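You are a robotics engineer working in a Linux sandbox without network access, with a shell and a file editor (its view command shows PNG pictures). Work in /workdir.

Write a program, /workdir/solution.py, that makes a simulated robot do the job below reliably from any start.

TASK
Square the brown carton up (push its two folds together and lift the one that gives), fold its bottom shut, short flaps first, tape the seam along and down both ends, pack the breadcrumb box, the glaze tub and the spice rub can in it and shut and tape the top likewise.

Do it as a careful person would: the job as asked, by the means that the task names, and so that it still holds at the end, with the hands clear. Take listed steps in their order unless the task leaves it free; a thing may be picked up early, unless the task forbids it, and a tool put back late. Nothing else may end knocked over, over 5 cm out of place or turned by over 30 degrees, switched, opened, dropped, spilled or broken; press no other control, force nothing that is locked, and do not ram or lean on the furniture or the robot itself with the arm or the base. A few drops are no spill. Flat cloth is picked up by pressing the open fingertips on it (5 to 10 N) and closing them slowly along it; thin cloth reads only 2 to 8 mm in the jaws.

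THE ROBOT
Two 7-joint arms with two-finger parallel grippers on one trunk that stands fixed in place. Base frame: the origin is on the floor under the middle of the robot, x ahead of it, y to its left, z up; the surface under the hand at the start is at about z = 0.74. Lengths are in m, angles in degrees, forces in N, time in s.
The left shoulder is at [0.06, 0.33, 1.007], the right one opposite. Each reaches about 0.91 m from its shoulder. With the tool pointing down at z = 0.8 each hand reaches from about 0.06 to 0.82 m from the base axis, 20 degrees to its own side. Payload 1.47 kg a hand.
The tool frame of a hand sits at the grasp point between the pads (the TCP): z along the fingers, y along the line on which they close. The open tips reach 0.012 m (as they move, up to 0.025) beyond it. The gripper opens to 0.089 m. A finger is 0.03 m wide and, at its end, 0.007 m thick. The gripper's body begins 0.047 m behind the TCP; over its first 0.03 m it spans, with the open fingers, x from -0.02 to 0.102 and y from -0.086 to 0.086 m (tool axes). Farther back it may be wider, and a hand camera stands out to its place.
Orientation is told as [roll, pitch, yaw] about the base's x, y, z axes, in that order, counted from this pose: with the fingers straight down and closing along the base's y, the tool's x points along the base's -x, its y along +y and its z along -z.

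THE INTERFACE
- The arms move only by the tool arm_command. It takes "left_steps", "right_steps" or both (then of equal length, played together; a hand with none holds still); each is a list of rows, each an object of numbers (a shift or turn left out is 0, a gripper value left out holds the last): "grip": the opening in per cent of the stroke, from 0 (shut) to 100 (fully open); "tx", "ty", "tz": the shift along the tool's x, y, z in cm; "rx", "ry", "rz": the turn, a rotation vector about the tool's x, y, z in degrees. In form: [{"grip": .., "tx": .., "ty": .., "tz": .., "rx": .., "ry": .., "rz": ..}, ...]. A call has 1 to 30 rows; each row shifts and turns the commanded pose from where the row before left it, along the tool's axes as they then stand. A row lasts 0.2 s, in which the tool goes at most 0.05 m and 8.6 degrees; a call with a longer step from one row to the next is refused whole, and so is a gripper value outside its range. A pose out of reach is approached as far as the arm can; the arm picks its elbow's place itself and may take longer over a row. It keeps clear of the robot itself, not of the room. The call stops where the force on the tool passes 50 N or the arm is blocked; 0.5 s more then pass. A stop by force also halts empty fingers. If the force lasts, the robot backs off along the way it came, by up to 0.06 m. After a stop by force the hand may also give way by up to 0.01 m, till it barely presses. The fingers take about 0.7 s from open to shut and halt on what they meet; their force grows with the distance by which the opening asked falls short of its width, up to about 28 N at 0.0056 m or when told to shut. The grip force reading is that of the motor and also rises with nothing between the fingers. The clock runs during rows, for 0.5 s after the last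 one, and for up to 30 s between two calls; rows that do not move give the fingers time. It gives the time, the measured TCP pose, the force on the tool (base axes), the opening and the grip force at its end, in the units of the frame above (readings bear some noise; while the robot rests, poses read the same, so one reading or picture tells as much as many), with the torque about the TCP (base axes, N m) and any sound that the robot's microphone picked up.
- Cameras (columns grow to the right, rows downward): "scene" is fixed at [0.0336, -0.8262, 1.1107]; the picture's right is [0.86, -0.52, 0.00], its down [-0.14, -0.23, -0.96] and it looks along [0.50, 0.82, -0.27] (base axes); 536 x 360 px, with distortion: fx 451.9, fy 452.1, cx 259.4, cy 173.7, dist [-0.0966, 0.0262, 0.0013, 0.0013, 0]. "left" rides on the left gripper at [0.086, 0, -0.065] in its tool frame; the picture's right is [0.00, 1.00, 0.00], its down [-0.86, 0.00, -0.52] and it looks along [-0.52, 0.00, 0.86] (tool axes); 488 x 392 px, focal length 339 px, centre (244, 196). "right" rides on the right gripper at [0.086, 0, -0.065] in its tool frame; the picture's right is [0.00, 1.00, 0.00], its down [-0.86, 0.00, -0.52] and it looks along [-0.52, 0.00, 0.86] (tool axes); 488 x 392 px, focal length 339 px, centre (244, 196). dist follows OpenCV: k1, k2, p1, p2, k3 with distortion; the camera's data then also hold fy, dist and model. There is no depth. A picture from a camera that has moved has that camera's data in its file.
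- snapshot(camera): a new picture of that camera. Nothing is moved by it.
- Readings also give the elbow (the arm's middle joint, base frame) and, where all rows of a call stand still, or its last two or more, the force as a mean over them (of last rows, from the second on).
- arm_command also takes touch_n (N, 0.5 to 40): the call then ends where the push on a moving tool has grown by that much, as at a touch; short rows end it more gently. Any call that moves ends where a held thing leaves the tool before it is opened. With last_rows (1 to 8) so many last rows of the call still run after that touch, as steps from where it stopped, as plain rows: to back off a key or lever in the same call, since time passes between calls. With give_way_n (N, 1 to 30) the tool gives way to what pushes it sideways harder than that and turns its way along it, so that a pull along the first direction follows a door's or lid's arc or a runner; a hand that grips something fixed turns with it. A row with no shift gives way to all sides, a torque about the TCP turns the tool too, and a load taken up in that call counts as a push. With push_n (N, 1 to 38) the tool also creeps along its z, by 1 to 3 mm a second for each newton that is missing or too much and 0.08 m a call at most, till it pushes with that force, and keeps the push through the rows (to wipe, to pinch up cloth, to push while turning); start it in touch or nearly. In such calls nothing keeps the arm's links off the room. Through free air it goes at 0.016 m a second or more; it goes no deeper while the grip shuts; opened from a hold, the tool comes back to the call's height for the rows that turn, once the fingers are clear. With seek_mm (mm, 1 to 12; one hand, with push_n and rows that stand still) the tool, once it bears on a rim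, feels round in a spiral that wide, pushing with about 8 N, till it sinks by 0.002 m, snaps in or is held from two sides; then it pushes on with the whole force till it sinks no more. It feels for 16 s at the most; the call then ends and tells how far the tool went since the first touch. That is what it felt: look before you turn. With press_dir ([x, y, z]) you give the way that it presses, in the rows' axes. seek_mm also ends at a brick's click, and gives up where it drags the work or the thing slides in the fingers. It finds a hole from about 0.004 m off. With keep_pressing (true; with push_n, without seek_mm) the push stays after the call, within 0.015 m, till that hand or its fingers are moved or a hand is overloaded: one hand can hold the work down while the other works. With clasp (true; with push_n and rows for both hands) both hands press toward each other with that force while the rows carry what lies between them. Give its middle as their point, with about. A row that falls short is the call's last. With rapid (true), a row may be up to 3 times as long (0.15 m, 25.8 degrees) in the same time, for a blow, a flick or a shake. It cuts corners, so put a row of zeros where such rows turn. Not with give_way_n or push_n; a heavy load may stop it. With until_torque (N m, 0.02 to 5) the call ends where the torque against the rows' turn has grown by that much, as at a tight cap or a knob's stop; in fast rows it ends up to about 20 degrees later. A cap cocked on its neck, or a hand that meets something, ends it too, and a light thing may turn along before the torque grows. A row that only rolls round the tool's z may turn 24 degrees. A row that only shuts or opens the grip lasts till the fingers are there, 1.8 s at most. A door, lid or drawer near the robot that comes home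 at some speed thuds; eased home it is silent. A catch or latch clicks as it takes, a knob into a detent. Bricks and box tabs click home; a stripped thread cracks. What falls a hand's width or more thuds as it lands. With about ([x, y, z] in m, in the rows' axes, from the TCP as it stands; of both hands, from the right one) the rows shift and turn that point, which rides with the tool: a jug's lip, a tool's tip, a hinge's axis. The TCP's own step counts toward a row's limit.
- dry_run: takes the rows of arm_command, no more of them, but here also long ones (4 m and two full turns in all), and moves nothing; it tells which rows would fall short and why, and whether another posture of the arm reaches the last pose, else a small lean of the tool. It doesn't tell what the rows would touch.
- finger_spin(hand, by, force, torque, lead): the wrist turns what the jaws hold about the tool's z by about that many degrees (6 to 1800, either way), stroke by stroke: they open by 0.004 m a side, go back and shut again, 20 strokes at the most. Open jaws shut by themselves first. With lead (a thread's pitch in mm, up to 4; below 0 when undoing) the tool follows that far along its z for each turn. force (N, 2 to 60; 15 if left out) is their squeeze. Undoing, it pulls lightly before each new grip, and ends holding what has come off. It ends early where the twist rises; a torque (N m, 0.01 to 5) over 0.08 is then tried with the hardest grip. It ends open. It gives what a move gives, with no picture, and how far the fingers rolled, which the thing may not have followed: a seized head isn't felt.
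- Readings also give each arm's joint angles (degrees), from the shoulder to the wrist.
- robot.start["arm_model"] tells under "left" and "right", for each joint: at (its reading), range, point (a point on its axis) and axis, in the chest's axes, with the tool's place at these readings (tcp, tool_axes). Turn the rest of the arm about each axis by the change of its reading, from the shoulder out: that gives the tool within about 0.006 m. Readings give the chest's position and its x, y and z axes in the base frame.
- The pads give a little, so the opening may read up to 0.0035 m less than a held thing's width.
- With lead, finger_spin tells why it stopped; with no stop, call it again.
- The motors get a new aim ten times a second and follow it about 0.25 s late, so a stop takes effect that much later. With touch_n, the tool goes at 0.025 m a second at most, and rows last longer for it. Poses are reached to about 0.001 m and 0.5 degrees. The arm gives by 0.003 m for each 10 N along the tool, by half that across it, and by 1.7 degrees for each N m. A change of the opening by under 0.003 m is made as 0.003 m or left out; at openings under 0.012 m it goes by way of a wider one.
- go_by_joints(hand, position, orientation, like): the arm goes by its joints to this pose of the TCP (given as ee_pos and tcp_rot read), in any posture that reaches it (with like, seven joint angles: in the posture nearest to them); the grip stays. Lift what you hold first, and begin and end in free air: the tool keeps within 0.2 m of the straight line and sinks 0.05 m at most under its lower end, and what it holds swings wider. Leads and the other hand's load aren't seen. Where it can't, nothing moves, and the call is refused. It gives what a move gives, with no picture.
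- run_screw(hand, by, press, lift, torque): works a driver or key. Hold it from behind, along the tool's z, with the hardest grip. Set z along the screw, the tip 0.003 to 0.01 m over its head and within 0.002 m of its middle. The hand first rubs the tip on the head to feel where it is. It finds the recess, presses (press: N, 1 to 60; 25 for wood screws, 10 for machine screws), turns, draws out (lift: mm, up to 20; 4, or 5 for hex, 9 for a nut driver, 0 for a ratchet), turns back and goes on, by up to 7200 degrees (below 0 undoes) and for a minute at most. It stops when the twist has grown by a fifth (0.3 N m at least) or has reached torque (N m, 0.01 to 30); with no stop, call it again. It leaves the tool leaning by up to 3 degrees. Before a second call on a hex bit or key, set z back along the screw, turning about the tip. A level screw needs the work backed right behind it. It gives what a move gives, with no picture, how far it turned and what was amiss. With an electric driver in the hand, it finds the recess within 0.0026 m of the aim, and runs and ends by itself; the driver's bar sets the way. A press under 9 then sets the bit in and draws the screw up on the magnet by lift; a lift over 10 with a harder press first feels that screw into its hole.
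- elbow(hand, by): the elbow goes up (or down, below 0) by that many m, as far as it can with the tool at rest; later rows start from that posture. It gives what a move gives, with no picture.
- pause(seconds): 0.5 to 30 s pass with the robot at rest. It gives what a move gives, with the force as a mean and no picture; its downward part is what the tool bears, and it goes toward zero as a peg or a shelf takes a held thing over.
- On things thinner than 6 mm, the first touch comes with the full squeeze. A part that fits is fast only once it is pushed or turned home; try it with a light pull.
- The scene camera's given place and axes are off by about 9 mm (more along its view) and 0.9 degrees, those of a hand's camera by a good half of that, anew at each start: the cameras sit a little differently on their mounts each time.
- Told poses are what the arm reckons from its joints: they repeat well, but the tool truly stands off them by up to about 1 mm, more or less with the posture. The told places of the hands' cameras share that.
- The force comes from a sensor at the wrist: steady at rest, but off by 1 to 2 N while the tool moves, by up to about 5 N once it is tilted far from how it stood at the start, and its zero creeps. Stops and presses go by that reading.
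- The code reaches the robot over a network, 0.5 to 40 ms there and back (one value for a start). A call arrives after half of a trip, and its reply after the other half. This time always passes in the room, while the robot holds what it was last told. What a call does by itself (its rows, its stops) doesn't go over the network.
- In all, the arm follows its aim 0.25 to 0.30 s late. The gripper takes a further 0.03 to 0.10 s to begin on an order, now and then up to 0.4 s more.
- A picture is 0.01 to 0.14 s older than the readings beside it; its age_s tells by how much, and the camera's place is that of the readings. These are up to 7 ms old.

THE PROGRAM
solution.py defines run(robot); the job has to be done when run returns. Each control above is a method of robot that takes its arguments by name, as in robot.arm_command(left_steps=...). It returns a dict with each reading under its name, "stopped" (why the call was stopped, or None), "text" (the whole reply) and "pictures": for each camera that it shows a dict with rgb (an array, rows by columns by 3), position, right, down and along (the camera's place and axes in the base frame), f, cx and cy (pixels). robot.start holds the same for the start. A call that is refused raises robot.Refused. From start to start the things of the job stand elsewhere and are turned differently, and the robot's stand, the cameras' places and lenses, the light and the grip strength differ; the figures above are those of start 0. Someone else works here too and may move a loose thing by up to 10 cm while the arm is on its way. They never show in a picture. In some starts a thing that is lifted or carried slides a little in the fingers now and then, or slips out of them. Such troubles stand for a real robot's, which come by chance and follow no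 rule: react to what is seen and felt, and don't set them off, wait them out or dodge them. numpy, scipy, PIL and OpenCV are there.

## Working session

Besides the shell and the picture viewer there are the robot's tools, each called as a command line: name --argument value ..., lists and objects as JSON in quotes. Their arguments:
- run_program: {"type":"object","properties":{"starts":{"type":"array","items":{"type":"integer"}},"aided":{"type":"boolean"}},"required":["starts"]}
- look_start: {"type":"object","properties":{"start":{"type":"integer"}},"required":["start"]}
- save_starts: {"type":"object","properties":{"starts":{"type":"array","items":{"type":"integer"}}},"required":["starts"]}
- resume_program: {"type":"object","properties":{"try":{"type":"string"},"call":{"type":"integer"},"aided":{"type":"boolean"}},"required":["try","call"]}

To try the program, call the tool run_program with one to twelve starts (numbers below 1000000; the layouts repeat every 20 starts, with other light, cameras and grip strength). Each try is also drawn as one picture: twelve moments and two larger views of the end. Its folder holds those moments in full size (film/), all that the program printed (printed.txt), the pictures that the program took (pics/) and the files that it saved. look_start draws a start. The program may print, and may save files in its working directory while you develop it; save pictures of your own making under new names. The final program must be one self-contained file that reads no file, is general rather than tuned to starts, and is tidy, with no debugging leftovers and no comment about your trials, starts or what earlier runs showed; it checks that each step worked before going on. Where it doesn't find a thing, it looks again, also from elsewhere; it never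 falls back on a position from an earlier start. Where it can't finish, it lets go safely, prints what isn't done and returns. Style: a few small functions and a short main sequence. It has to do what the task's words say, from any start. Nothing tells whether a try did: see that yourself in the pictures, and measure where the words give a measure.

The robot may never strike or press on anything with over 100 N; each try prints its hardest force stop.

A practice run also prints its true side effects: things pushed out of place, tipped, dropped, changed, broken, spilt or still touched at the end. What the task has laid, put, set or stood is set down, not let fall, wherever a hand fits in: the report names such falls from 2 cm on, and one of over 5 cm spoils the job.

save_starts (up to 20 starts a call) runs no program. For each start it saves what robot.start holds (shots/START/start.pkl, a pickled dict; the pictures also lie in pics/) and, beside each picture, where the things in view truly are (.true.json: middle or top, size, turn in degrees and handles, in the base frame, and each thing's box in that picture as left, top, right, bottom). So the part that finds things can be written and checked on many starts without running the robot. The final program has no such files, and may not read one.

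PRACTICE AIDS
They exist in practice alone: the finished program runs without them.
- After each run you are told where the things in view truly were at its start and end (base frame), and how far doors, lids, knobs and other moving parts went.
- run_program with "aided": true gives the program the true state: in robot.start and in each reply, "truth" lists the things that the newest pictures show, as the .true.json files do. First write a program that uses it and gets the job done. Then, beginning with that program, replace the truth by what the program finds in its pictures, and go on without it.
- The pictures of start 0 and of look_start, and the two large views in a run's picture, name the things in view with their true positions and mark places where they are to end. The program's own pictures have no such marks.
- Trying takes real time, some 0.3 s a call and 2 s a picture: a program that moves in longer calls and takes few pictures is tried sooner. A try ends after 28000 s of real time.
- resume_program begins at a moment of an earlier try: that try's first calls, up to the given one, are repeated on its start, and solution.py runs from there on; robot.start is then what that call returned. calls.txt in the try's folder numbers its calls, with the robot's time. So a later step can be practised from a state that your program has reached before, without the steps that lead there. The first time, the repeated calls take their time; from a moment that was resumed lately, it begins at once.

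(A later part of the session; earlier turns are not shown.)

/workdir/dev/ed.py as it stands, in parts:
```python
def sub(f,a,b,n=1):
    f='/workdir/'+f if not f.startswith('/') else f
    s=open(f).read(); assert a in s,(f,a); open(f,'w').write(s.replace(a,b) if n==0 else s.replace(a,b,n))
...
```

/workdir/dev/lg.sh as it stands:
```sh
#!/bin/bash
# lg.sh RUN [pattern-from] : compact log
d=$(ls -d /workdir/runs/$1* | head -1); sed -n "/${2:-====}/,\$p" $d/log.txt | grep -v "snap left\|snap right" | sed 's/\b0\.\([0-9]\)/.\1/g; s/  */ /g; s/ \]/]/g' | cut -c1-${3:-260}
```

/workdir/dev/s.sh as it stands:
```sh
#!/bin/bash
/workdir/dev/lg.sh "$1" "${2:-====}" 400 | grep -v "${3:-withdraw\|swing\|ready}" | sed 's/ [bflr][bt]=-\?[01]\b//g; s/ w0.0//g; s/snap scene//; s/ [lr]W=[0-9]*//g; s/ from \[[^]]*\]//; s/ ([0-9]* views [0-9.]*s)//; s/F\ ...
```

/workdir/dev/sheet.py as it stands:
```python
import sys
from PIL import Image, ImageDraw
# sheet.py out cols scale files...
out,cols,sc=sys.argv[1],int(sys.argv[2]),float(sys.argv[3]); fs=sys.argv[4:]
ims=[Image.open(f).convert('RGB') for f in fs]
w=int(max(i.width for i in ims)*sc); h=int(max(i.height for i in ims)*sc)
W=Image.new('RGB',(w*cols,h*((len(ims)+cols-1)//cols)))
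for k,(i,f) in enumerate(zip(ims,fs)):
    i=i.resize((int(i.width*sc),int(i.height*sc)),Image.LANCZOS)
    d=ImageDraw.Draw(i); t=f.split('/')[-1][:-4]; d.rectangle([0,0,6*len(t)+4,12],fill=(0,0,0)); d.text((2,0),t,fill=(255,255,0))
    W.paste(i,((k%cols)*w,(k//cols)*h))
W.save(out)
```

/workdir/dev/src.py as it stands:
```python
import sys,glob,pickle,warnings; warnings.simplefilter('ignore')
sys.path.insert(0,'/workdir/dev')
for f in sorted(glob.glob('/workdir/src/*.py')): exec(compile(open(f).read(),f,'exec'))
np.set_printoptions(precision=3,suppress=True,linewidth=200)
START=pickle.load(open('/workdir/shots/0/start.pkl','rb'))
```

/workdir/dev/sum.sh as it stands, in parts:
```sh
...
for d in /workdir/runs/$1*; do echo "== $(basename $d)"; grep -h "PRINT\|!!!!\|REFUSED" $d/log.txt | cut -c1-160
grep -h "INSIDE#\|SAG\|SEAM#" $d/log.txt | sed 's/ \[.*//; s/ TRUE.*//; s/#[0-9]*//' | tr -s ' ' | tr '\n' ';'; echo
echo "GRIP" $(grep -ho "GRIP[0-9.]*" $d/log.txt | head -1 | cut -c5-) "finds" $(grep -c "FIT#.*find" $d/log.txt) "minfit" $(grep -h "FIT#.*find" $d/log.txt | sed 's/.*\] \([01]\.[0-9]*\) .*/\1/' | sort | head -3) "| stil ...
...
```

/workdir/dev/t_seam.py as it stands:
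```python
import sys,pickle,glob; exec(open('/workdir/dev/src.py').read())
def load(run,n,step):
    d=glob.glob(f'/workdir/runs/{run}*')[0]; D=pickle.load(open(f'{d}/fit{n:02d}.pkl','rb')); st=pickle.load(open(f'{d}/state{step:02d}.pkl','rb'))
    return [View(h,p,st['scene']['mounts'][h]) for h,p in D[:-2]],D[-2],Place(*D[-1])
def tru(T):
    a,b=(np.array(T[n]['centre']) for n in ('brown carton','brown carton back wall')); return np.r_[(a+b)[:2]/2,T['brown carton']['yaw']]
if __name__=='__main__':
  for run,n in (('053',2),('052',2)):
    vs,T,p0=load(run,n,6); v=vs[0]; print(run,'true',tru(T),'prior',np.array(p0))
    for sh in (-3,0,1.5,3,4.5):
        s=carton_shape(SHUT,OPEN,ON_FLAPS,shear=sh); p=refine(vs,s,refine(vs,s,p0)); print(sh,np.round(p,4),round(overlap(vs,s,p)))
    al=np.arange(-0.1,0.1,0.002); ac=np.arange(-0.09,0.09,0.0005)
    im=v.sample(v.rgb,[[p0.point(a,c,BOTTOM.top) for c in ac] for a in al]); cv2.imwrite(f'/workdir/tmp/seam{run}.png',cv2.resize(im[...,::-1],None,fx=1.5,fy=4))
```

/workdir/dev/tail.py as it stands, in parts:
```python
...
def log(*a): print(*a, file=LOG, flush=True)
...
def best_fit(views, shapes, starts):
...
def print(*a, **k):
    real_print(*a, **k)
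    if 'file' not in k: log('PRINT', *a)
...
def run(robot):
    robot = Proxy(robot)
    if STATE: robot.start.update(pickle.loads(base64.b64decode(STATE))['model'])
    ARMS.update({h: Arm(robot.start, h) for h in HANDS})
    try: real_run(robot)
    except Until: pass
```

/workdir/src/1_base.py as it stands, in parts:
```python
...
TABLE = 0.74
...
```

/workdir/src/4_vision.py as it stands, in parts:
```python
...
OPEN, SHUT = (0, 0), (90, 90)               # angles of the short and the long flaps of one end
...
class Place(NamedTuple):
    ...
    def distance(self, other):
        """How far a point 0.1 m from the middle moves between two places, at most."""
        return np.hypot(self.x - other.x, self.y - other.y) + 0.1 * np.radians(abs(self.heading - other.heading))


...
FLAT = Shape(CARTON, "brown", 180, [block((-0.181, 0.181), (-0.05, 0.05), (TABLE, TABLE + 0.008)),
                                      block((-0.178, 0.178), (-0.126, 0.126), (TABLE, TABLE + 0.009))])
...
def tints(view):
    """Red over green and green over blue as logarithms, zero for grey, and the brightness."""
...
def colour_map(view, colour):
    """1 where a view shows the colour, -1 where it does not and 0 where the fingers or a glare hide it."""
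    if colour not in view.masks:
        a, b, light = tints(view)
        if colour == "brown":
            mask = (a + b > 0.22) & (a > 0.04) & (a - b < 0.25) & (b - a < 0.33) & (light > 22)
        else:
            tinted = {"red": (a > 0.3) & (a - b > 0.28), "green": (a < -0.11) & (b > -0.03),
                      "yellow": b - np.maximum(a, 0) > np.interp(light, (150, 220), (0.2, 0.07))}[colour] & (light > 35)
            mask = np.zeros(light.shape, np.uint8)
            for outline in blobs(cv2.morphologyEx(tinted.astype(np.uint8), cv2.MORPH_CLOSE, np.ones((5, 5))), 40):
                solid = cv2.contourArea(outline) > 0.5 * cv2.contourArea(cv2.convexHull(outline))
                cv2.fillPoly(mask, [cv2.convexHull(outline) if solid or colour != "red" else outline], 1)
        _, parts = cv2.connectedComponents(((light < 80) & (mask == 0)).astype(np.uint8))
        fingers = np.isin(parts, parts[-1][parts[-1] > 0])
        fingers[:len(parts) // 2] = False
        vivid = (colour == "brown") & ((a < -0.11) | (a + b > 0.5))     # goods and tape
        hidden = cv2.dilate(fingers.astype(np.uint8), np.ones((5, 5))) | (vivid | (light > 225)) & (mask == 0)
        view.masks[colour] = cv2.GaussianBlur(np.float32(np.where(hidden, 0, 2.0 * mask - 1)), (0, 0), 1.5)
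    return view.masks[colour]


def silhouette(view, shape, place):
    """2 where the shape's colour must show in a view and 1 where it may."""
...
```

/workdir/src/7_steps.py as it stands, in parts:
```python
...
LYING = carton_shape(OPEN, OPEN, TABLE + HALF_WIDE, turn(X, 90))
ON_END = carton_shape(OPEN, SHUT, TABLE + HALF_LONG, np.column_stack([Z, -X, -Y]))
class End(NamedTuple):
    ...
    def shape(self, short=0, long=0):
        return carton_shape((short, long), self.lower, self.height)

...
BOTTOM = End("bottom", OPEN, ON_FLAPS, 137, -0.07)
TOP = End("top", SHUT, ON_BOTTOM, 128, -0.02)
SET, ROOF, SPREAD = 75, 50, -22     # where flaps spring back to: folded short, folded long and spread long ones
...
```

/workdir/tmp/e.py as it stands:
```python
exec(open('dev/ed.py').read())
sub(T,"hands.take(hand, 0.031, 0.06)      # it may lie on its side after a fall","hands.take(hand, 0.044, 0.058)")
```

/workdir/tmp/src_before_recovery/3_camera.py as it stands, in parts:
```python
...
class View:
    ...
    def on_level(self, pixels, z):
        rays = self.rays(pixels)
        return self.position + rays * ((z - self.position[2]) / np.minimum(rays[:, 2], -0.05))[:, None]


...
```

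View /workdir/tmp/a.png

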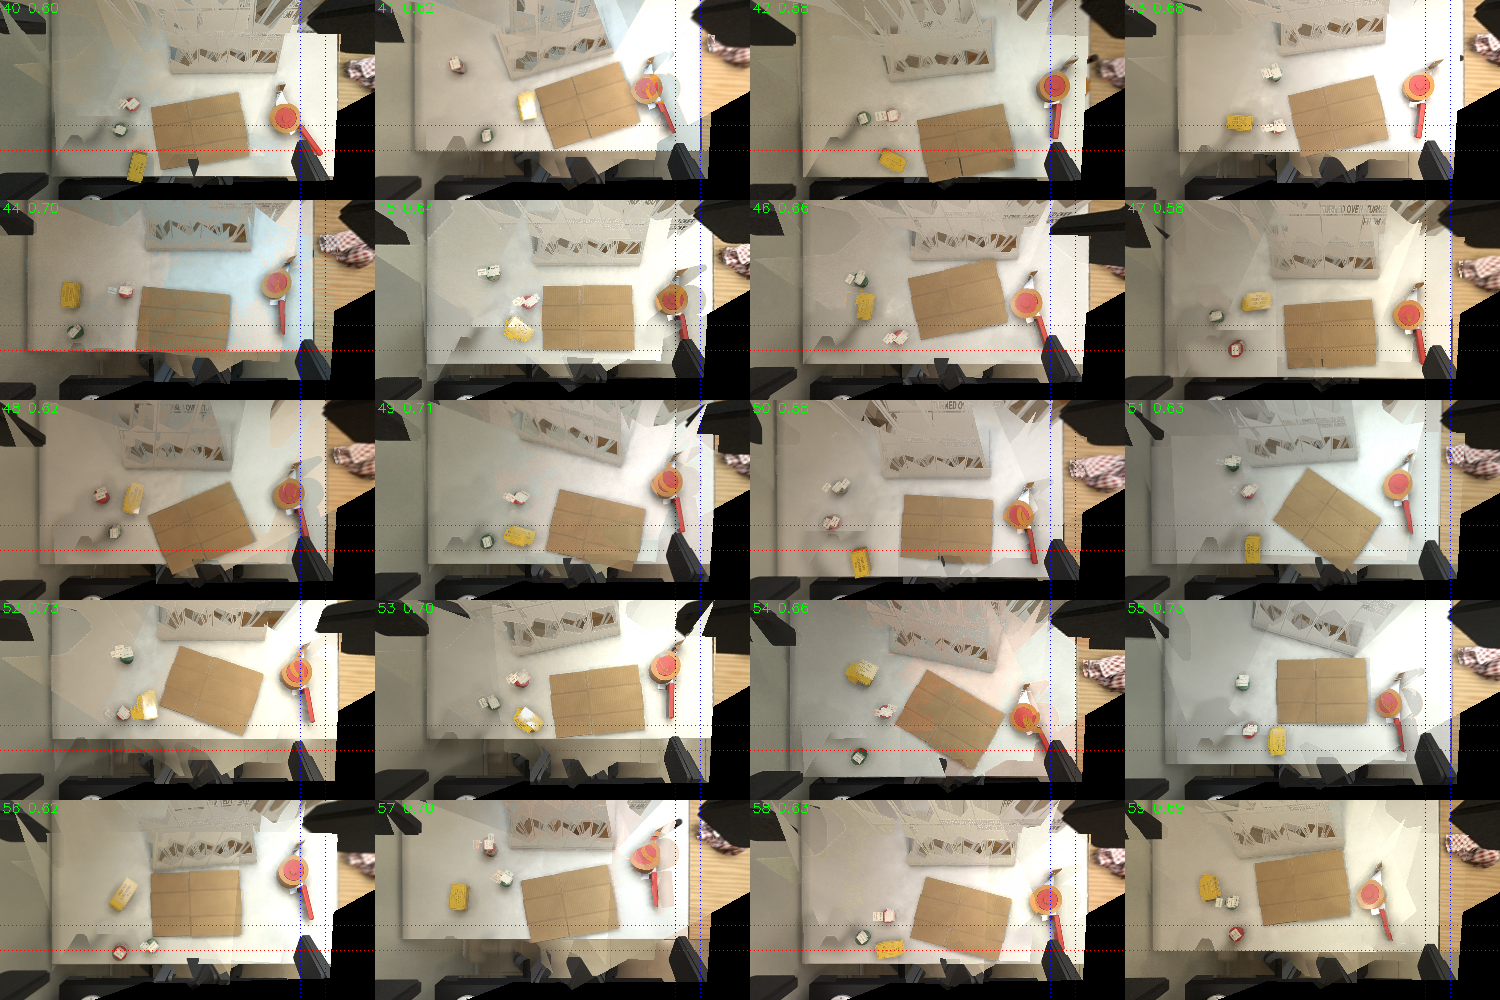

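```bash
cd /workdir && cat > dev/t_set.py <<'E'
"""cases(runs) -> saved carton fits with the shape that the carton truly had"""
import sys,re; exec(open('/workdir/dev/t_seam.py').read().split("if __name__")[0])
W={1:(LYING,FLAT),2:(BOTTOM.shape(),LYING),3:(BOTTOM.shape(SET),BOTTOM.shape()),4:(BOTTOM.shape(SET),),5:(BOTTOM.shape(SET,ROOF),BOTTOM.shape(SET)),6:(BOTTOM.shape(*SHUT),BOTTOM.shape(SET,ROOF)),
8:(ON_END,BOTTOM.shape(*SHUT)),9:(TOP.shape(),ON_END),10:(TOP.shape(0,SPREAD),TOP.shape()),11:(TOP.shape(0,SPREAD),),12:(TOP.shape(0,SPREAD),),13:(TOP.shape(0,SPREAD),),15:(TOP.shape(SET),TOP.shape()),16:(TOP.shape(SET),),17:(TOP.shape(SET,ROOF),TOP.shape(SET)),18:(TOP.shape(*SHUT),TOP.shape(SET,ROOF))}
B={1:FLAT,2:LYING,3:BOTTOM.shape(),4:BOTTOM.shape(SET),5:BOTTOM.shape(SET),6:BOTTOM.shape(SET,ROOF),8:BOTTOM.shape(*SHUT),9:ON_END,10:TOP.shape(),14:TOP.shape(0,SPREAD),15:TOP.shape(),16:TOP.shape(SET),17:TOP.shape(SET),18:TOP.shape(SET,ROOF)}
def cases(run):
    d=glob.glob(f'/workdir/runs/{run}*')[0]; step=0; last={}; still=[]; bad=False; seen=set()
    for l in open(d+'/log.txt'):
        if l.startswith('===='):
            step=int(l.split()[1]); bad=step in seen; seen.add(step)
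        if l.startswith(('!!!!','PRINT')): bad=True
        m=re.match(r'\s+FIT#(\d+) (\S*) carton\[\d/(\d)\] (\S+) \[([^\]]*)\]',l)
        if not m or bad: continue
        t=re.search(r'mid=\[([^\]]*)\]',l); t=t and np.array(list(map(float,t[1].split())))
        c=dict(run=run,n=int(m[1]),step=step,old=float(m[4]),place=Place(*map(float,m[5].split())),true=t)
        if 'find' in m[2] and step in W and (m[3]=='2' or step in (6,10,18) and m[2].count('>')==2 and step not in last): last[step]=dict(c,shapes=W[step],kind='find')
        if 'still' in m[2] and step in B: still.append(dict(c,shapes=(B[step],),kind='still'))
    return list(last.values())+still
RUNS=[r.split('/')[-1] for p in ('062','064','068') for r in sorted(glob.glob(f'/workdir/runs/{p}_*'))]
E
cat > dev/t_col.py <<'E'
exec(open('/workdir/dev/t_set.py').read())
from multiprocessing import Pool
def one(run):
    H=np.zeros((3,64,64))
    for c in cases(run+'/' if 0 else run):
        if c['kind']!='find' or c['step'] in (11,12,13,15,16,6,18): continue
        try: vs,T,p0=load(run,c['n'],c['step'])
        except FileNotFoundError: continue
        for v in vs:
            a,b,light=tints(v); m=silhouette(v,c['shapes'][0],c['place'])>0; cm=colour_map(v,'brown')
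            ins=cv2.erode(m.astype(np.uint8),np.ones((7,7)))>0; out=cv2.dilate(m.astype(np.uint8),np.ones((9,9)))==0
            yy,xx=np.mgrid[:392,:488]; P=v.on_level(np.c_[xx.ravel(),yy.ravel()],TABLE).reshape(392,488,3)
            vis=np.abs(cm)>.5
            for k,s in enumerate((ins&vis,out&vis&(P[...,0]<.35)&(np.abs(P[...,1])<.5),out&vis&(P[...,0]>.36)&(P[...,0]<.55)&(np.abs(P[...,1]+.05)<.25))):
                H[k]+=np.histogram2d((a+b)[s],light[s],bins=64,range=((-.2,1.08),(0,256)))[0]
    return H
if __name__=='__main__':
    H=sum(Pool(4).map(one,RUNS)); np.save('/workdir/tmp/H.npy',H)
    im=np.hstack([cv2.applyColorMap(np.uint8(np.clip(np.log10(h/h.sum()+1e-9)+6,0,4.5)/4.5*255),cv2.COLORMAP_JET)[::-1] for h in H]); im=cv2.resize(im,None,fx=7,fy=7,interpolation=0)
    for s in (0,.22,.4,.6): im[int((1.08-s)/1.28*448)]=255
    cv2.imwrite('/workdir/tmp/a.png',im)
E
nproc; sed -i 's#glob.glob(f./workdir/runs/{run}\*.)\[0\]#sorted(glob.glob(f"/workdir/runs/{run}*"))[0]#' dev/t_set.py dev/t_seam.py; time python3 dev/t_col.py
```

```text
2
real	0m26.701s
user	0m51.944s
sys	0m0.741s
```

View /workdir/tmp/a.png

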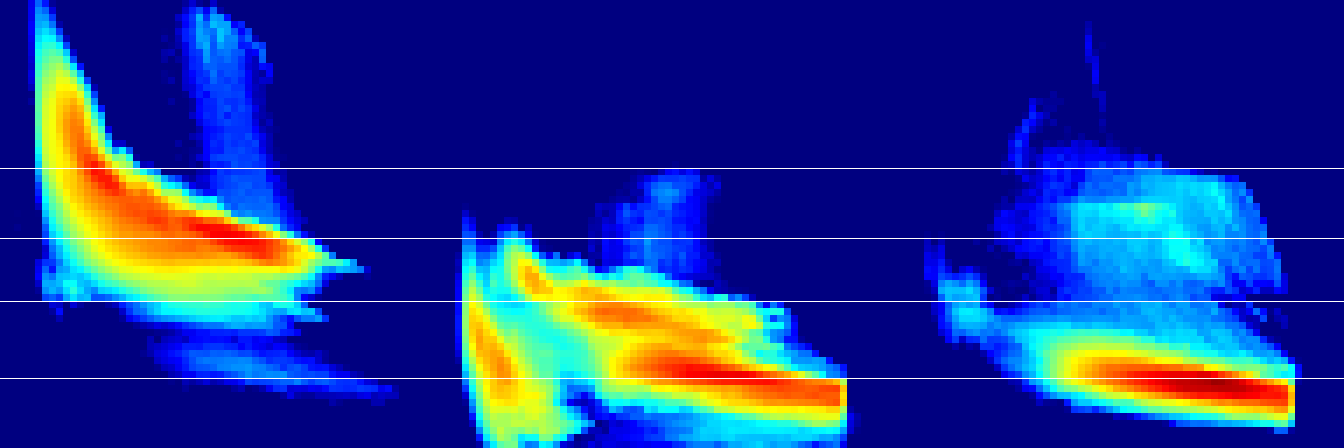

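```bash
cd /workdir && cat > dev/t_var.py <<'E'
"""t_var.py TAG : refits all saved carton views with the current src, saves tmp/var_TAG.pkl"""
exec(open('/workdir/dev/t_set.py').read())
from multiprocessing import Pool
import os
def one(run):
    out=[]
    for i,c in enumerate(cases(run)):
        if c['kind']=='still' and (i+int(run[-1]))%3 and c['old']>.62: continue
        try: vs,T,p0=load(run,c['n'],c['step'])
        except FileNotFoundError: continue
        F=[best_fit(vs,[s],[p0]) for s in c['shapes']]; t=c['true']
        out.append((run,c['n'],c['step'],c['kind'],c['old'],[f[0] for f in F],None if t is None else np.hypot(*(np.array(F[0][2][:2])-t[:2])),F[0][2].distance(p0),tuple(F[0][2])))
    return out
if __name__=='__main__':
    R=sum(Pool(2).map(one,RUNS,1),[]); pickle.dump(R,open(f'/workdir/tmp/var_{sys.argv[1]}.pkl','wb'))
E
cat > dev/t_cmp.py <<'E'
import sys,pickle,numpy as np
for tag in sys.argv[1:]:
    R=pickle.load(open(f'/workdir/tmp/var_{tag}.pkl','rb')); print('==',tag,len(R))
    for kind in ('find','still'):
        o=''
        for st in sorted({r[2] for r in R if r[3]==kind}):
            S=[r for r in R if r[2]==st and r[3]==kind]; f=[r[5][0] for r in S]; e=[r[6] for r in S if r[6] is not None] or [0]; m=[r[5][0]-r[5][1] for r in S if len(r[5])>1]
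            o+=f' {st}:{min(f)*100:.0f}/{np.median(f)*100:.0f} e{np.median(e)*1000:.1f}/{np.max(e)*1000:.0f}'+(f' m{min(m)*100:.0f}' if m else '')+' |'
        print(kind,o)
E
export OMP_NUM_THREADS=1; time python3 dev/t_var.py old; python3 dev/t_cmp.py old
```

```text
== old 868
find  1:81/95 e1.7/4 m25 | 2:82/94 e1.6/3 m43 | 3:86/93 e1.7/3 m26 | 4:85/91 e1.7/4 | 5:85/95 e1.8/4 m27 | 6:87/96 e1.6/4 m1 | 8:86/94 e1.8/4 m40 | 9:92/95 e2.0/4 m34 | 10:80/94 e1.9/5 m9 | 11:78/95 e1.7/5 | 12:70/93 e2.0/5 | 13:71/93 e1.9/6 | 15:90/95 e2.2/4 m3 | 16:87/96 e2.1/4 | 17:92/96 e2.1/4 m9 | 18:95/97 e1.5/4 m1 |
still  1:82/96 e4.2/40 | 2:59/78 e1.8/27 | 3:75/89 e2.4/5 | 4:59/83 e2.8/10 | 5:61/77 e4.2/10 | 6:59/77 e4.9/20 | 8:49/60 e3.9/8 | 9:85/97 e2.6/5 | 10:76/95 e3.1/5 | 14:74/83 e1.8/3 | 15:57/86 e2.2/42 | 16:70/77 e2.5/9 | 17:54/76 e1.3/4 | 18:66/75 e4.6/8 |
real	0m59.504s
user	1m50.409s
sys	0m3.206s
```

```bash
cd /workdir && cat dev/ed.py; cp src/4_vision.py tmp/4_vision_old.py; python3 - <<'E'
exec(open('dev/ed.py').read())
sub(V,'''            mask = (a + b > 0.22) & (a > 0.04) & (a - b < 0.25) & (b - a < 0.33) & (light > 22)
''','''            warmth = a + b - np.interp(light, (40, 110, 180), (0.4, 0.28, 0.2))      # the floor may be tan
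            mask = (warmth > 0) & (a > 0.04) & (a - b < 0.25) & (b - a < 0.33) & (light > 22)
''')
sub(V,'''        vivid = (colour == "brown") & ((a < -0.11) | (a + b > 0.5))     # goods and tape
''','''        vivid = (colour == "brown") & ((a < -0.11) | (a + b > 0.5))     # goods and tape
''')
E
export OMP_NUM_THREADS=1; python3 dev/t_var.py v1; python3 - <<'E'
exec(open('dev/ed.py').read())
sub(V,'''((a < -0.11) | (a + b > 0.5))     # goods and tape
''','''((a < -0.11) | (a + b > 0.2))     # goods and tape
''')
E
python3 dev/t_var.py v2;  python3 dev/t_cmp.py v1 v2
```

```text
def sub(f,a,b,n=1):
    f='/workdir/'+f if not f.startswith('/') else f
    s=open(f).read(); assert a in s,(f,a); open(f,'w').write(s.replace(a,b) if n==0 else s.replace(a,b,n))
B,A,C,V,S,P,T,M=[f'src/{n}.py' for n in '1_base 2_arms 3_camera 4_vision 5_scene 6_paths 7_steps 8_main'.split()]
== v1 868
find  1:92/94 e1.5/3 m27 | 2:79/85 e1.9/7 m35 | 3:86/91 e2.1/4 m27 | 4:83/92 e1.6/3 | 5:91/94 e1.7/4 m26 | 6:91/96 e1.5/5 m2 | 8:89/95 e2.0/5 m36 | 9:81/87 e2.8/17 m26 | 10:81/91 e2.5/8 m-3 | 11:80/90 e2.1/5 | 12:77/88 e2.1/7 | 13:76/86 e2.5/5 | 15:89/93 e2.2/6 m4 | 16:90/94 e2.2/5 | 17:92/95 e2.0/5 m10 | 18:95/96 e1.6/4 m1 |
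still  1:93/97 e4.5/39 | 2:70/85 e1.7/6 | 3:82/91 e2.7/6 | 4:61/77 e3.0/10 | 5:72/79 e5.4/11 | 6:57/71 e5.1/20 | 8:54/64 e4.0/10 | 9:87/96 e3.1/10 | 10:75/94 e3.7/6 | 14:80/85 e1.9/4 | 15:55/90 e1.9/35 | 16:60/70 e3.1/8 | 17:63/78 e1.5/4 | 18:52/74 e4.7/9 |
== v2 868
find  1:91/95 e1.5/4 m26 | 2:85/93 e1.6/3 m37 | 3:90/93 e1.8/4 m27 | 4:87/93 e1.6/3 | 5:92/95 e1.8/4 m27 | 6:91/96 e1.4/4 m2 | 8:88/96 e1.9/5 m39 | 9:91/94 e2.1/8 m34 | 10:86/93 e2.3/5 m6 | 11:88/94 e1.7/5 | 12:87/93 e1.8/4 | 13:87/93 e1.8/6 | 15:90/95 e2.1/5 m3 | 16:92/96 e2.1/4 | 17:94/96 e1.9/4 m10 | 18:96/97 e1.3/3 m1 |
still  1:91/97 e4.2/40 | 2:66/84 e1.9/24 | 3:80/91 e2.7/5 | 4:68/84 e2.9/10 | 5:70/80 e4.9/10 | 6:74/80 e4.7/6 | 8:52/62 e4.1/8 | 9:96/97 e3.1/6 | 10:75/95 e3.0/5 | 14:80/85 e2.2/4 | 15:61/90 e2.0/37 | 16:72/82 e2.6/9 | 17:63/79 e1.4/4 | 18:68/79 e4.5/8 |
```

```bash
cd /workdir
python3 - <<'E'
exec(open('dev/ed.py').read())
sub(V,'''            warmth = a + b - np.interp(light, (40, 110, 180), (0.4, 0.28, 0.2))      # the floor may be tan
            mask = (warmth > 0) & (a > 0.04) & (a - b < 0.25) & (b - a < 0.33) & (light > 22)
''','''            warm = a + b > np.interp(light, (40, 110, 180), (0.4, 0.28, 0.2))
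            mask = warm & (a > 0.04) & (a - b < 0.25) & (b - a < 0.33) & (light > 22)
''')
sub(V,'''        vivid = (colour == "brown") & ((a < -0.11) | (a + b > 0.2))     # goods and tape
        hidden = cv2.dilate(fingers.astype(np.uint8), np.ones((5, 5))) | (vivid | (light > 225)) & (mask == 0)
''','''        unclear = (light > 225) | (colour == "brown") & ((a < -0.11) | (a + b > 0.2))     # glare, goods, tape, tan floor
        hidden = cv2.dilate(fingers.astype(np.uint8), np.ones((5, 5))) | unclear & (mask == 0)
''')
sub(V,'"""1 where a view shows the colour, -1 where it does not and 0 where the fingers or a glare hide it."""','"""1 where a view shows the colour, -1 where it does not and 0 where that is unclear or the fingers are."""')
E
dev/s.sh 068_start58 "==== 6" "withdraw\|swing\|press>" 230 | head -60; ls runs/068_start58/*.jpg | tail -12
```

```text
==== 6 tape the bottom (after call 136)
139 249.9 tape>hold_seam>ready l5 |L [.345 -.119 1.019] w70.8 |R [.42 -.33 1.177] 
 FIT#23 tape>hold_seam>still_there carton[0/1] .75 [ .43 -.101 -165.497] TRUE mid=[ .426 -.1 .866] yaw=-164.0 tilt=90 bb=46 bW=92 fb=53 lb=89 rb=89
141 251.1 tape>hold_seam l1 touch_n=5 |L [.345 -.119 1.006] w70.8 |R [.421 -.33 1.177] 
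 FIT#24 tape>hold_seam>still_there carton[0/1] .73 [ .429 -.102 -165.395] TRUE mid=[ .426 -.1 .866] yaw=-164.0 tilt=90 bb=46 bW=92 fb=53 lb=89 rb=89
143 253.2 tape>hold_seam l7 |L [.345 -.121 .949] F[1. .2 8.5] w72.8 |R [.42 -.33 1.177] 
 SEAM#25 .221 [ .427 -.101 -164.541] TRUE mid=[ .426 -.101 .866] yaw=-164.0 tilt=90 bb=90 bt=2 bW=92 fb=90 lb=90 rb=90
153 265.2 tape>bring_gun>take_gun>ready r6 |L [.346 -.121 .939] F[1.1 .9 15.8] w73.9 |R [.428 -.505 .89] w44.8
 FIT#26 tape>bring_gun>take_gun>still_there tape gun[0/1] .97 [ .459 -.482 10.26] TRUE [.459, -.484, .769] yaw=10.0 tilt=0
155 270.7 tape>bring_gun>take_gun r7 touch_n=5 |L [.346 -.121 .939] F[.7 1. 16.] w73.9 |R [.427 -.506 .769] w44.8
 FIT#27 tape>bring_gun>take_gun>still_there tape gun[0/1] .92 [ .462 -.481 9.838] TRUE [.459, -.484, .769] yaw=10.0 tilt=0
157 271.8 tape>bring_gun>take_gun>take>shift r1 |L [.346 -.121 .939] F[1. .9 15.7] w73.9 |R [.427 -.506 .769] F[.8 -1. .3] w22.1 GRIP20.1
159 276.7 tape>bring_gun r30 |L [.344 -.122 .942] F[-.7 .8 7.5] w72.0 |R [.476 -.414 1.063] F[1.1 -1.5 .1] STOP stopped in row 19 (right hand): the held thing left the tool; the commanded pose is now the measured one heard: thud
!!!! Trouble('a thing slipped out of the right hand') 
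PRINT Trying to tape the bottom: a thing slipped out of the right hand.
160 277.9 let_go l3 |L [.333 -.124 .965] F[.1 .2 1.] w70.3 |R [.476 -.414 1.062] F[1.2 -1.3 .3]
==== 6 tape the bottom (after call 161)
 FIT#28 tape>put_gun_back>find>identify tape gun[0/1] .00 [ .459 -.481 11.127] TRUE 
 FIT#29 tape>put_gun_back>find>identify tape gun[0/1] .19 [ .536 -.284 -125.591] TRUE 
 FIT#30 tape>put_gun_back>find>identify tape gun[0/1] .09 [ .459 -.481 11.127] TRUE [.52, -.196, .767] yaw=29.0 tilt=176
 FIT#31 tape>put_gun_back>find>identify tape gun[0/1] .47 [ .409 .172 -68.96] TRUE [.52, -.196, .767] yaw=29.0 tilt=176
!!!! Trouble('the tape gun was not found') 
PRINT Trying to tape the bottom: the tape gun was not found.
==== 6 tape the bottom (after call 181)
 FIT#32 tape>put_gun_back>find>identify tape gun[0/1] .00 [ .459 -.481 11.127] TRUE 
 FIT#33 tape>put_gun_back>find>identify tape gun[0/1] .22 [ .625 -.097 55.446] TRUE 
 FIT#34 tape>put_gun_back>find>identify tape gun[0/1] .11 [ .459 -.481 11.127] TRUE [.52, -.196, .767] yaw=29.0 tilt=176
 FIT#35 tape>put_gun_back>find>identify tape gun[0/1] .46 [ .408 .17 -67.034] TRUE [.52, -.196, .767] yaw=29.0 tilt=176
!!!! Trouble('the tape gun was not found') 
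PRINT Trying to tape the bottom: the tape gun was not found.
==== 6 tape the bottom (after call 201)
 FIT#36 tape>put_gun_back>find>identify tape gun[0/1] .00 [ .459 -.481 11.127] TRUE 
 FIT#37 tape>put_gun_back>find>identify tape gun[0/1] .21 [ .534 -.303 -122.422] TRUE 
 FIT#38 tape>put_gun_back>find>identify tape gun[0/1] .10 [ .459 -.481 11.127] TRUE [.52, -.196, .767] yaw=29.0 tilt=176
 FIT#39 tape>put_gun_back>find>identify tape gun[0/1] .48 [ .413 .174 -76.237] TRUE [.52, -.196, .767] yaw=29.0 tilt=176
!!!! Trouble('the tape gun was not found') 
PRINT Trying to tape the bottom: the tape gun was not found.
==== 6 tape the bottom (after call 221)
 FIT#40 tape>put_gun_back>find>identify tape gun[0/1] .14 [ .459 -.481 11.127] TRUE 
 FIT#41 tape>put_gun_back>find>identify tape gun[0/1] .20 [ .534 -.299 -123.926] TRUE 
 FIT#42 tape>put_gun_back>find>identify tape gun[0/1] .12 [ .459 -.481 11.127] TRUE [.52, -.196, .767] yaw=29.0 tilt=176
 FIT#43 tape>put_gun_back>find>identify tape gun[0/1] .46 [ .41 .172 -70.275] TRUE [.52, -.196, .767] yaw=29.0 tilt=176
!!!! Trouble('the tape gun was not found') 
PRINT Trying to tape the bottom: the tape gun was not found.
PRINT Not done: tape the bottom; put the tape gun back; lay the carton over; stand it top up; spread the top's long flaps; pack the breadcrumb box; pack the glaze tub; pack the spice rub can; raise the top's long flaps; fold the t
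runs/068_start58/fit32.jpg
runs/068_start58/fit33.jpg
runs/068_start58/fit34.jpg
runs/068_start58/fit35.jpg
runs/068_start58/fit36.jpg
runs/068_start58/fit37.jpg
runs/068_start58/fit38.jpg
runs/068_start58/fit39.jpg
runs/068_start58/fit40.jpg
runs/068_start58/fit41.jpg
runs/068_start58/fit42.jpg
runs/068_start58/fit43.jpg
```

```bash
cd /workdir && ls runs/068_start58/pics | grep png | sed -n '/^15[0-9]/,$p' | head -14 | tr '\n' ' '; python3 dev/sheet.py tmp/a.png 3 1 runs/068_start58/pics/154_right.png $(ls runs/068_start58/pics/1[67]*.png | sed -n 4,8p)
```

```text
Traceback (most recent call last):
  File "/workdir/dev/sheet.py", line 5, in <module>
    ims=[Image.open(f).convert('RGB') for f in fs]
         ~~~~~~~~~~^^^
FileNotFoundError: [Errno 2] No such file or directory: 'runs/068_start58/pics/154_right.png'
```

View /workdir/tmp/a.png

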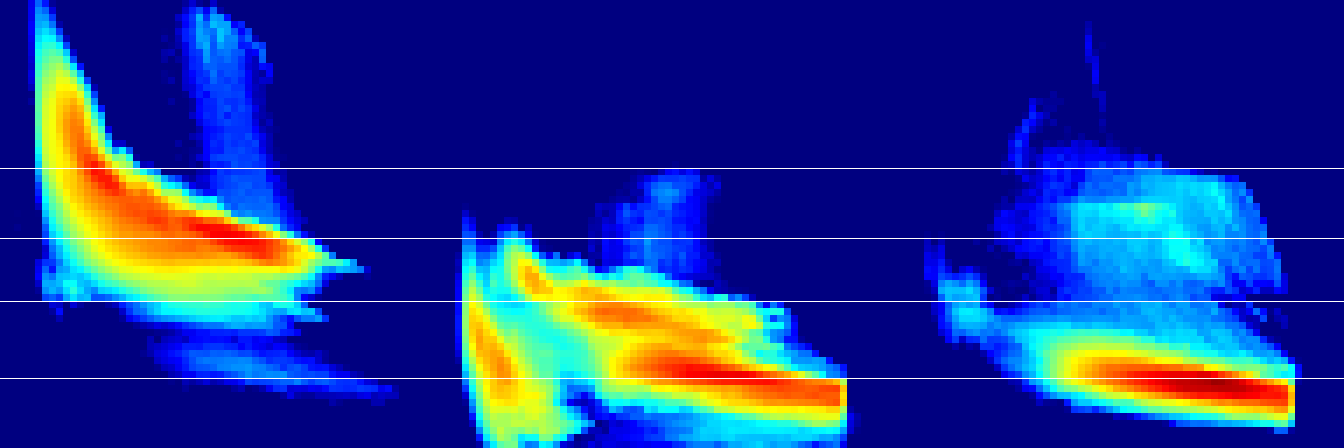

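```bash
cd /workdir && ls runs/068_start58/pics/*.png | sed -n 48,66p | tr '\n' ' '; python3 - <<'E'
exec(open('/workdir/dev/t_seam.py').read().split("if __name__")[0])
vs,T,p=load('068_start58',30,6); v2,_,_=load('068_start58',26,6); v3,_,_=load('068_start58',28,6)
ims=[v2[0].rgb,v3[1].rgb,vs[0].rgb,vs[3].rgb,vs[4].rgb,vs[5].rgb]
cv2.imwrite('/workdir/tmp/a.png',np.vstack([np.hstack(ims[:3]),np.hstack(ims[3:])])[...,::-1]); print(T['red tape gun'])
E
```

```text
runs/068_start58/pics/203_left.png runs/068_start58/pics/205_left.png runs/068_start58/pics/207_right.png runs/068_start58/pics/211_right.png runs/068_start58/pics/213_right.png runs/068_start58/pics/216_left.png runs/068_start58/pics/219_right.png runs/068_start58/pics/222_left.png runs/068_start58/pics/225_left.png runs/068_start58/pics/227_left.png runs/068_start58/pics/229_right.png runs/068_start58/pics/232_right.png runs/068_start58/pics/234_right.png runs/068_start58/pics/237_left.png runs/068_start58/pics/241_right.png runs/068_start58/pics/244_left.png runs/068_start58/pics/246_left.png runs/068_start58/pics/248_left.png runs/068_start58/pics/251_right.png {'name': 'red tape gun', 'centre': [0.52, -0.196, 0.767], 'size': [0.307, 0.125, 0.058], 'yaw': 29.0, 'tilt': 176, 'foot_top_z': [0.727, 0.808], 'handles': [[0.43, -0.226, 0.761]]}
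```

View /workdir/tmp/a.png

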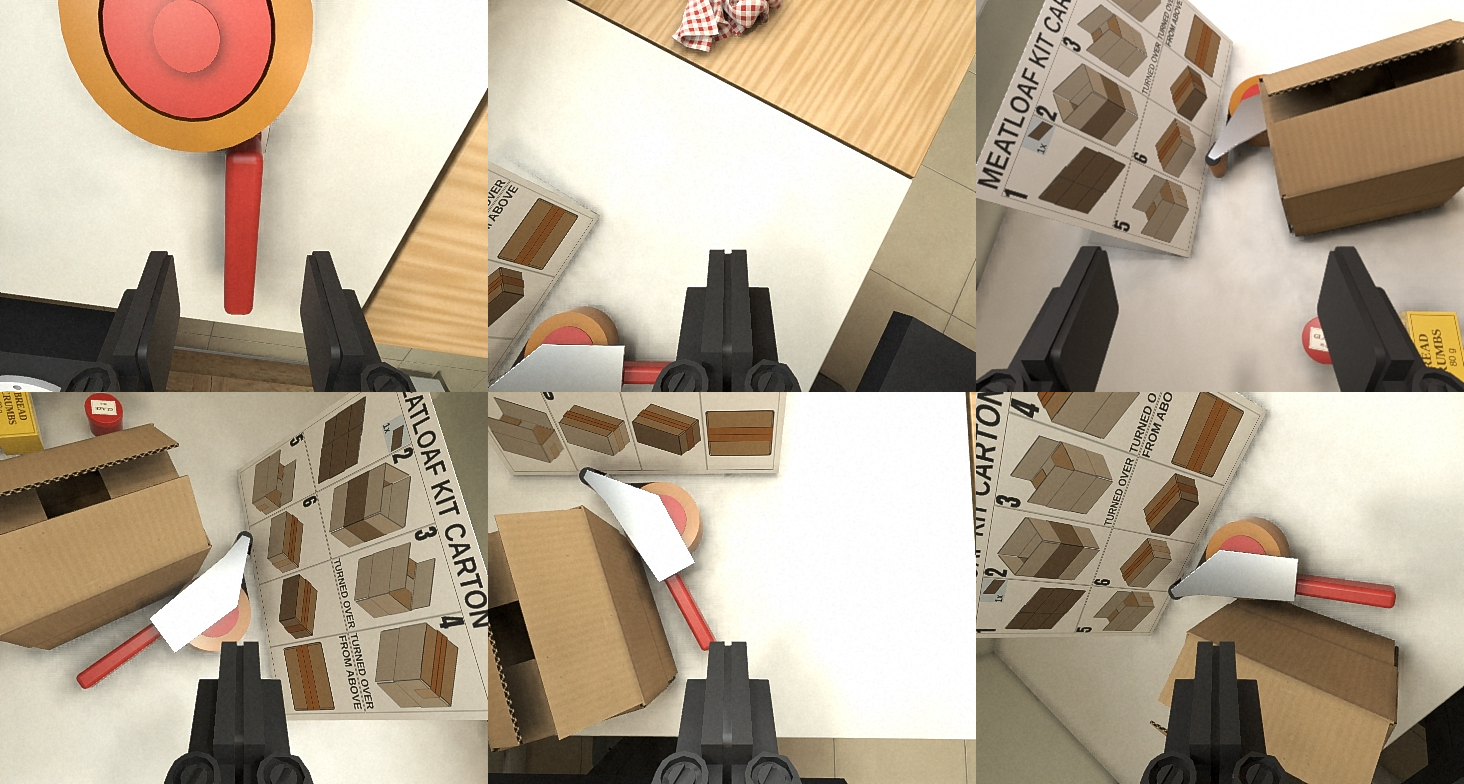

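```bash
cd /workdir && for s in 26 4 52 54 55 56 57 59 62 63; do echo $s $(grep -h "TAPE" runs/068_start$s/log.txt | sed 's/ *TAPE#[0-9]* //' | tr -s ' ' | tr '\n' ' '); done; python3 dev/sheet.py tmp/a.png 8 0.5 $(for s in 26 4 52 54 55 56 57 59 62 63; do ls -v runs/068_start$s/tape*.png; done)
```

```text
26 [0.24 0.23 0.19 0.17 0.14 0.09] [0.63 0.6 0.62 0.59 0.43 0.41] [0.18 0.16 0.14 0.1 0.09 0.11] [0.59 0.58 0.59 0.58 0.24 0.21]
4 [0.24 0.22 0.21 0.19 0.12 0.07] [0.62 0.61 0.62 0.59 0.42 0.38] [0.21 0.2 0.19 0.16 0.09 0.11] [0.62 0.59 0.56 0.53 0.23 0.18]
52 [0.26 0.25 0.23 0.22 0.3 0.27] [0.63 0.62 0.63 0.62 0.42 0.4 ] [0.22 0.21 0.18 0.15 0.09 0.1 ] [0.59 0.59 0.58 0.56 0.27 0.23]
54 [0.24 0.23 0.21 0.2 0.03 0.03] [0.63 0.65 0.56 0.58 0.4 0.39] [0.2 0.19 0.18 0.15 0.03 0.02] [0.56 0.59 0.6 0.51 0.22 0.19]
55 [0.22 0.21 0.18 0.18 0.01 0.04] [0.61 0.63 0.59 0.54 0.39 0.33] [0.19 0.18 0.18 0.15 0.08 0.06] [0.58 0.58 0.53 0.46 0.18 0.15]
56 [0.24 0.22 0.2 0.18 0.27 0.2 ] [0.62 0.63 0.63 0.63 0.44 0.41] [0.06 0.05 0.05 0.03 0.09 0.1 ] [0.59 0.59 0.61 0.6 0.27 0.21]
57 [0.26 0.25 0.24 0.23 0.39 0.33] [0.62 0.64 0.64 0.61 0.41 0.39] [0.24 0.23 0.21 0.18 0.06 0.09] [0.61 0.6 0.6 0.56 0.28 0.23]
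59 [0.21 0.19 0.19 0.16 0.12 0.1 ] [0.65 0.62 0.62 0.6 0.43 0.41] [0.17 0.15 0.14 0.12 0.11 0.13] [0.63 0.6 0.57 0.53 0.24 0.21]
62 [0.07 0.06 0.06 0.05 0.13 0.09] [0.62 0.64 0.68 0.63 0.4 0.4 ] [0.24 0.19 0.18 0.16 0.08 0.1 ] [0.57 0.57 0.56 0.62 0.22 0.19]
63 [0.28 0.26 0.26 0.24 0.15 0.1 ] [0.63 0.6 0.64 0.62 0.46 0.43] [0.25 0.24 0.23 0.19 0.05 0.07] [0.61 0.59 0.6 0.58 0.27 0.22]
```

View /workdir/tmp/a.png

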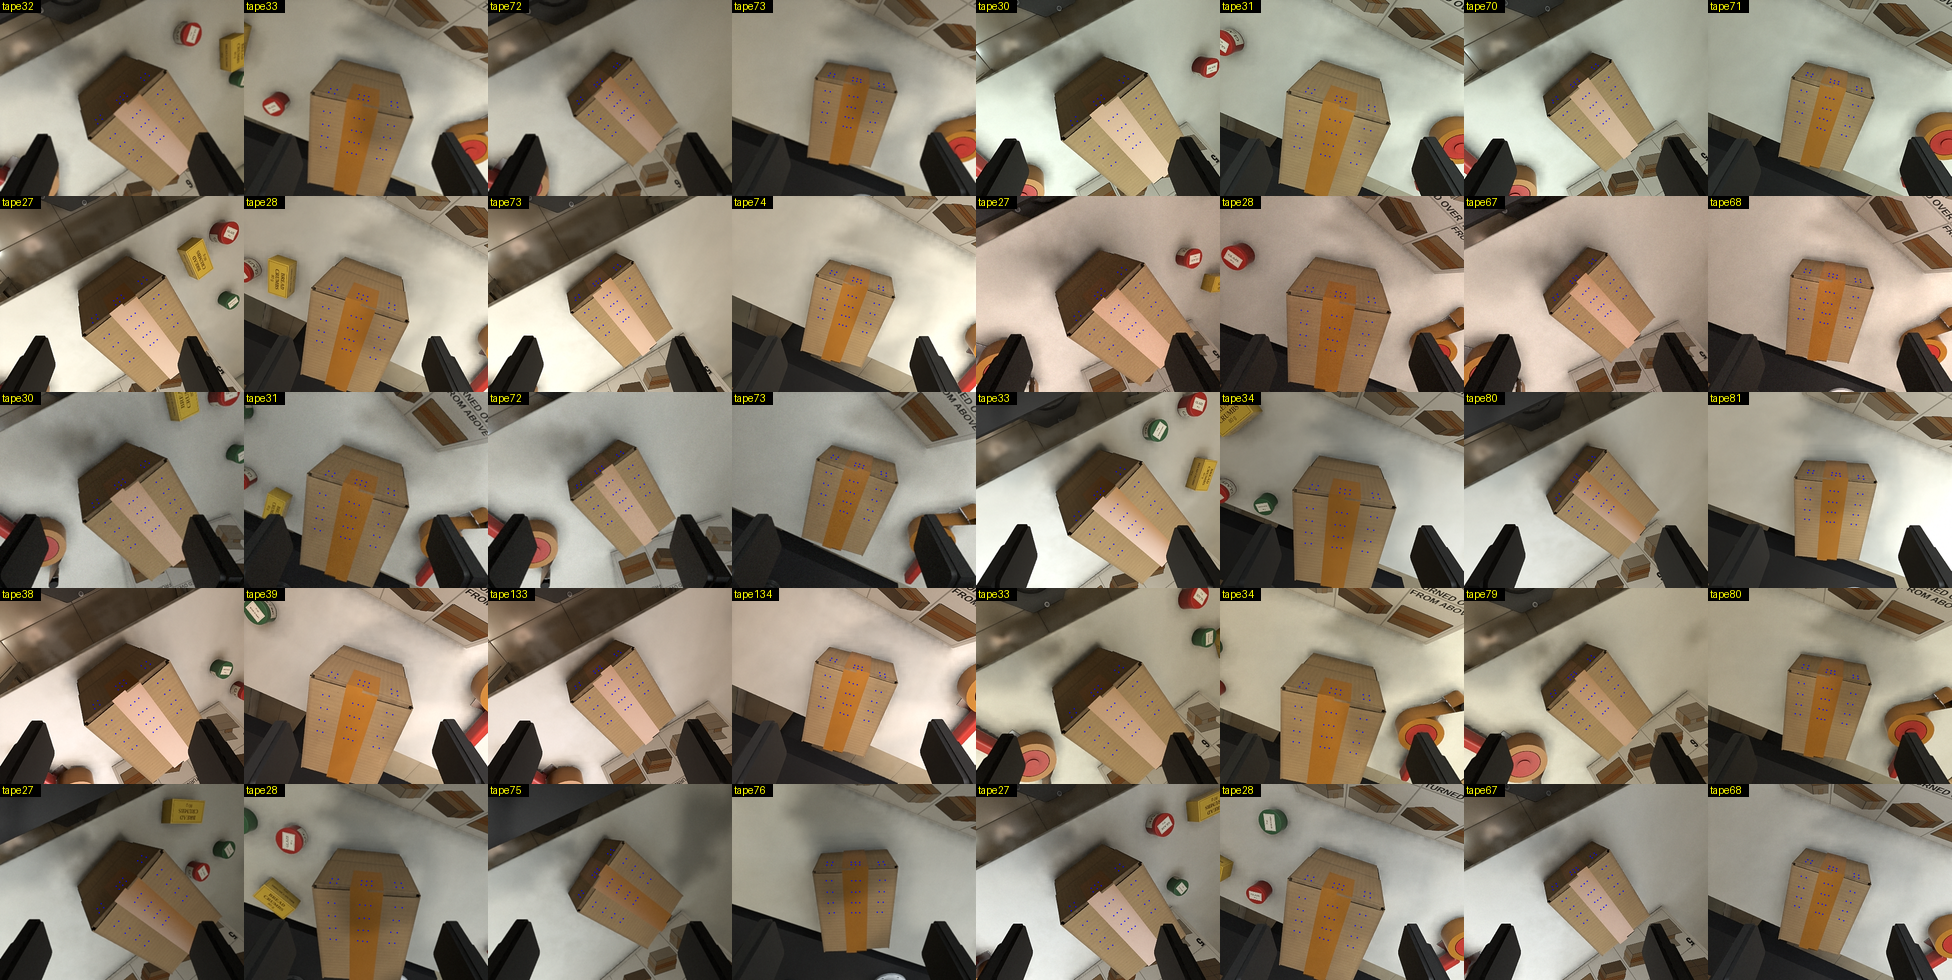

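```bash
cd /workdir && python3 - <<'E'
import glob,re,numpy as np,cv2
ims=[]
for s in (26,4,52,54,55,56,57,59,62,63):
    fs=sorted(glob.glob(f'runs/068_start{s}/tape*.png'),key=lambda f:int(re.findall(r'\d+',f)[-1]))
    for f in fs[::2]:
        im=cv2.imread(f)[80:290,130:370].astype(np.float32); m=np.percentile(im[...,2],12)
        im=np.clip(im/m*120,0,255).astype(np.uint8); cv2.putText(im,str(s),(2,14),0,.5,(0,0,255)); ims.append(im)
cv2.imwrite('tmp/a.png',np.vstack([np.hstack(ims[i:i+5]) for i in range(0,20,5)]))
E
```

```text
(no output)
```

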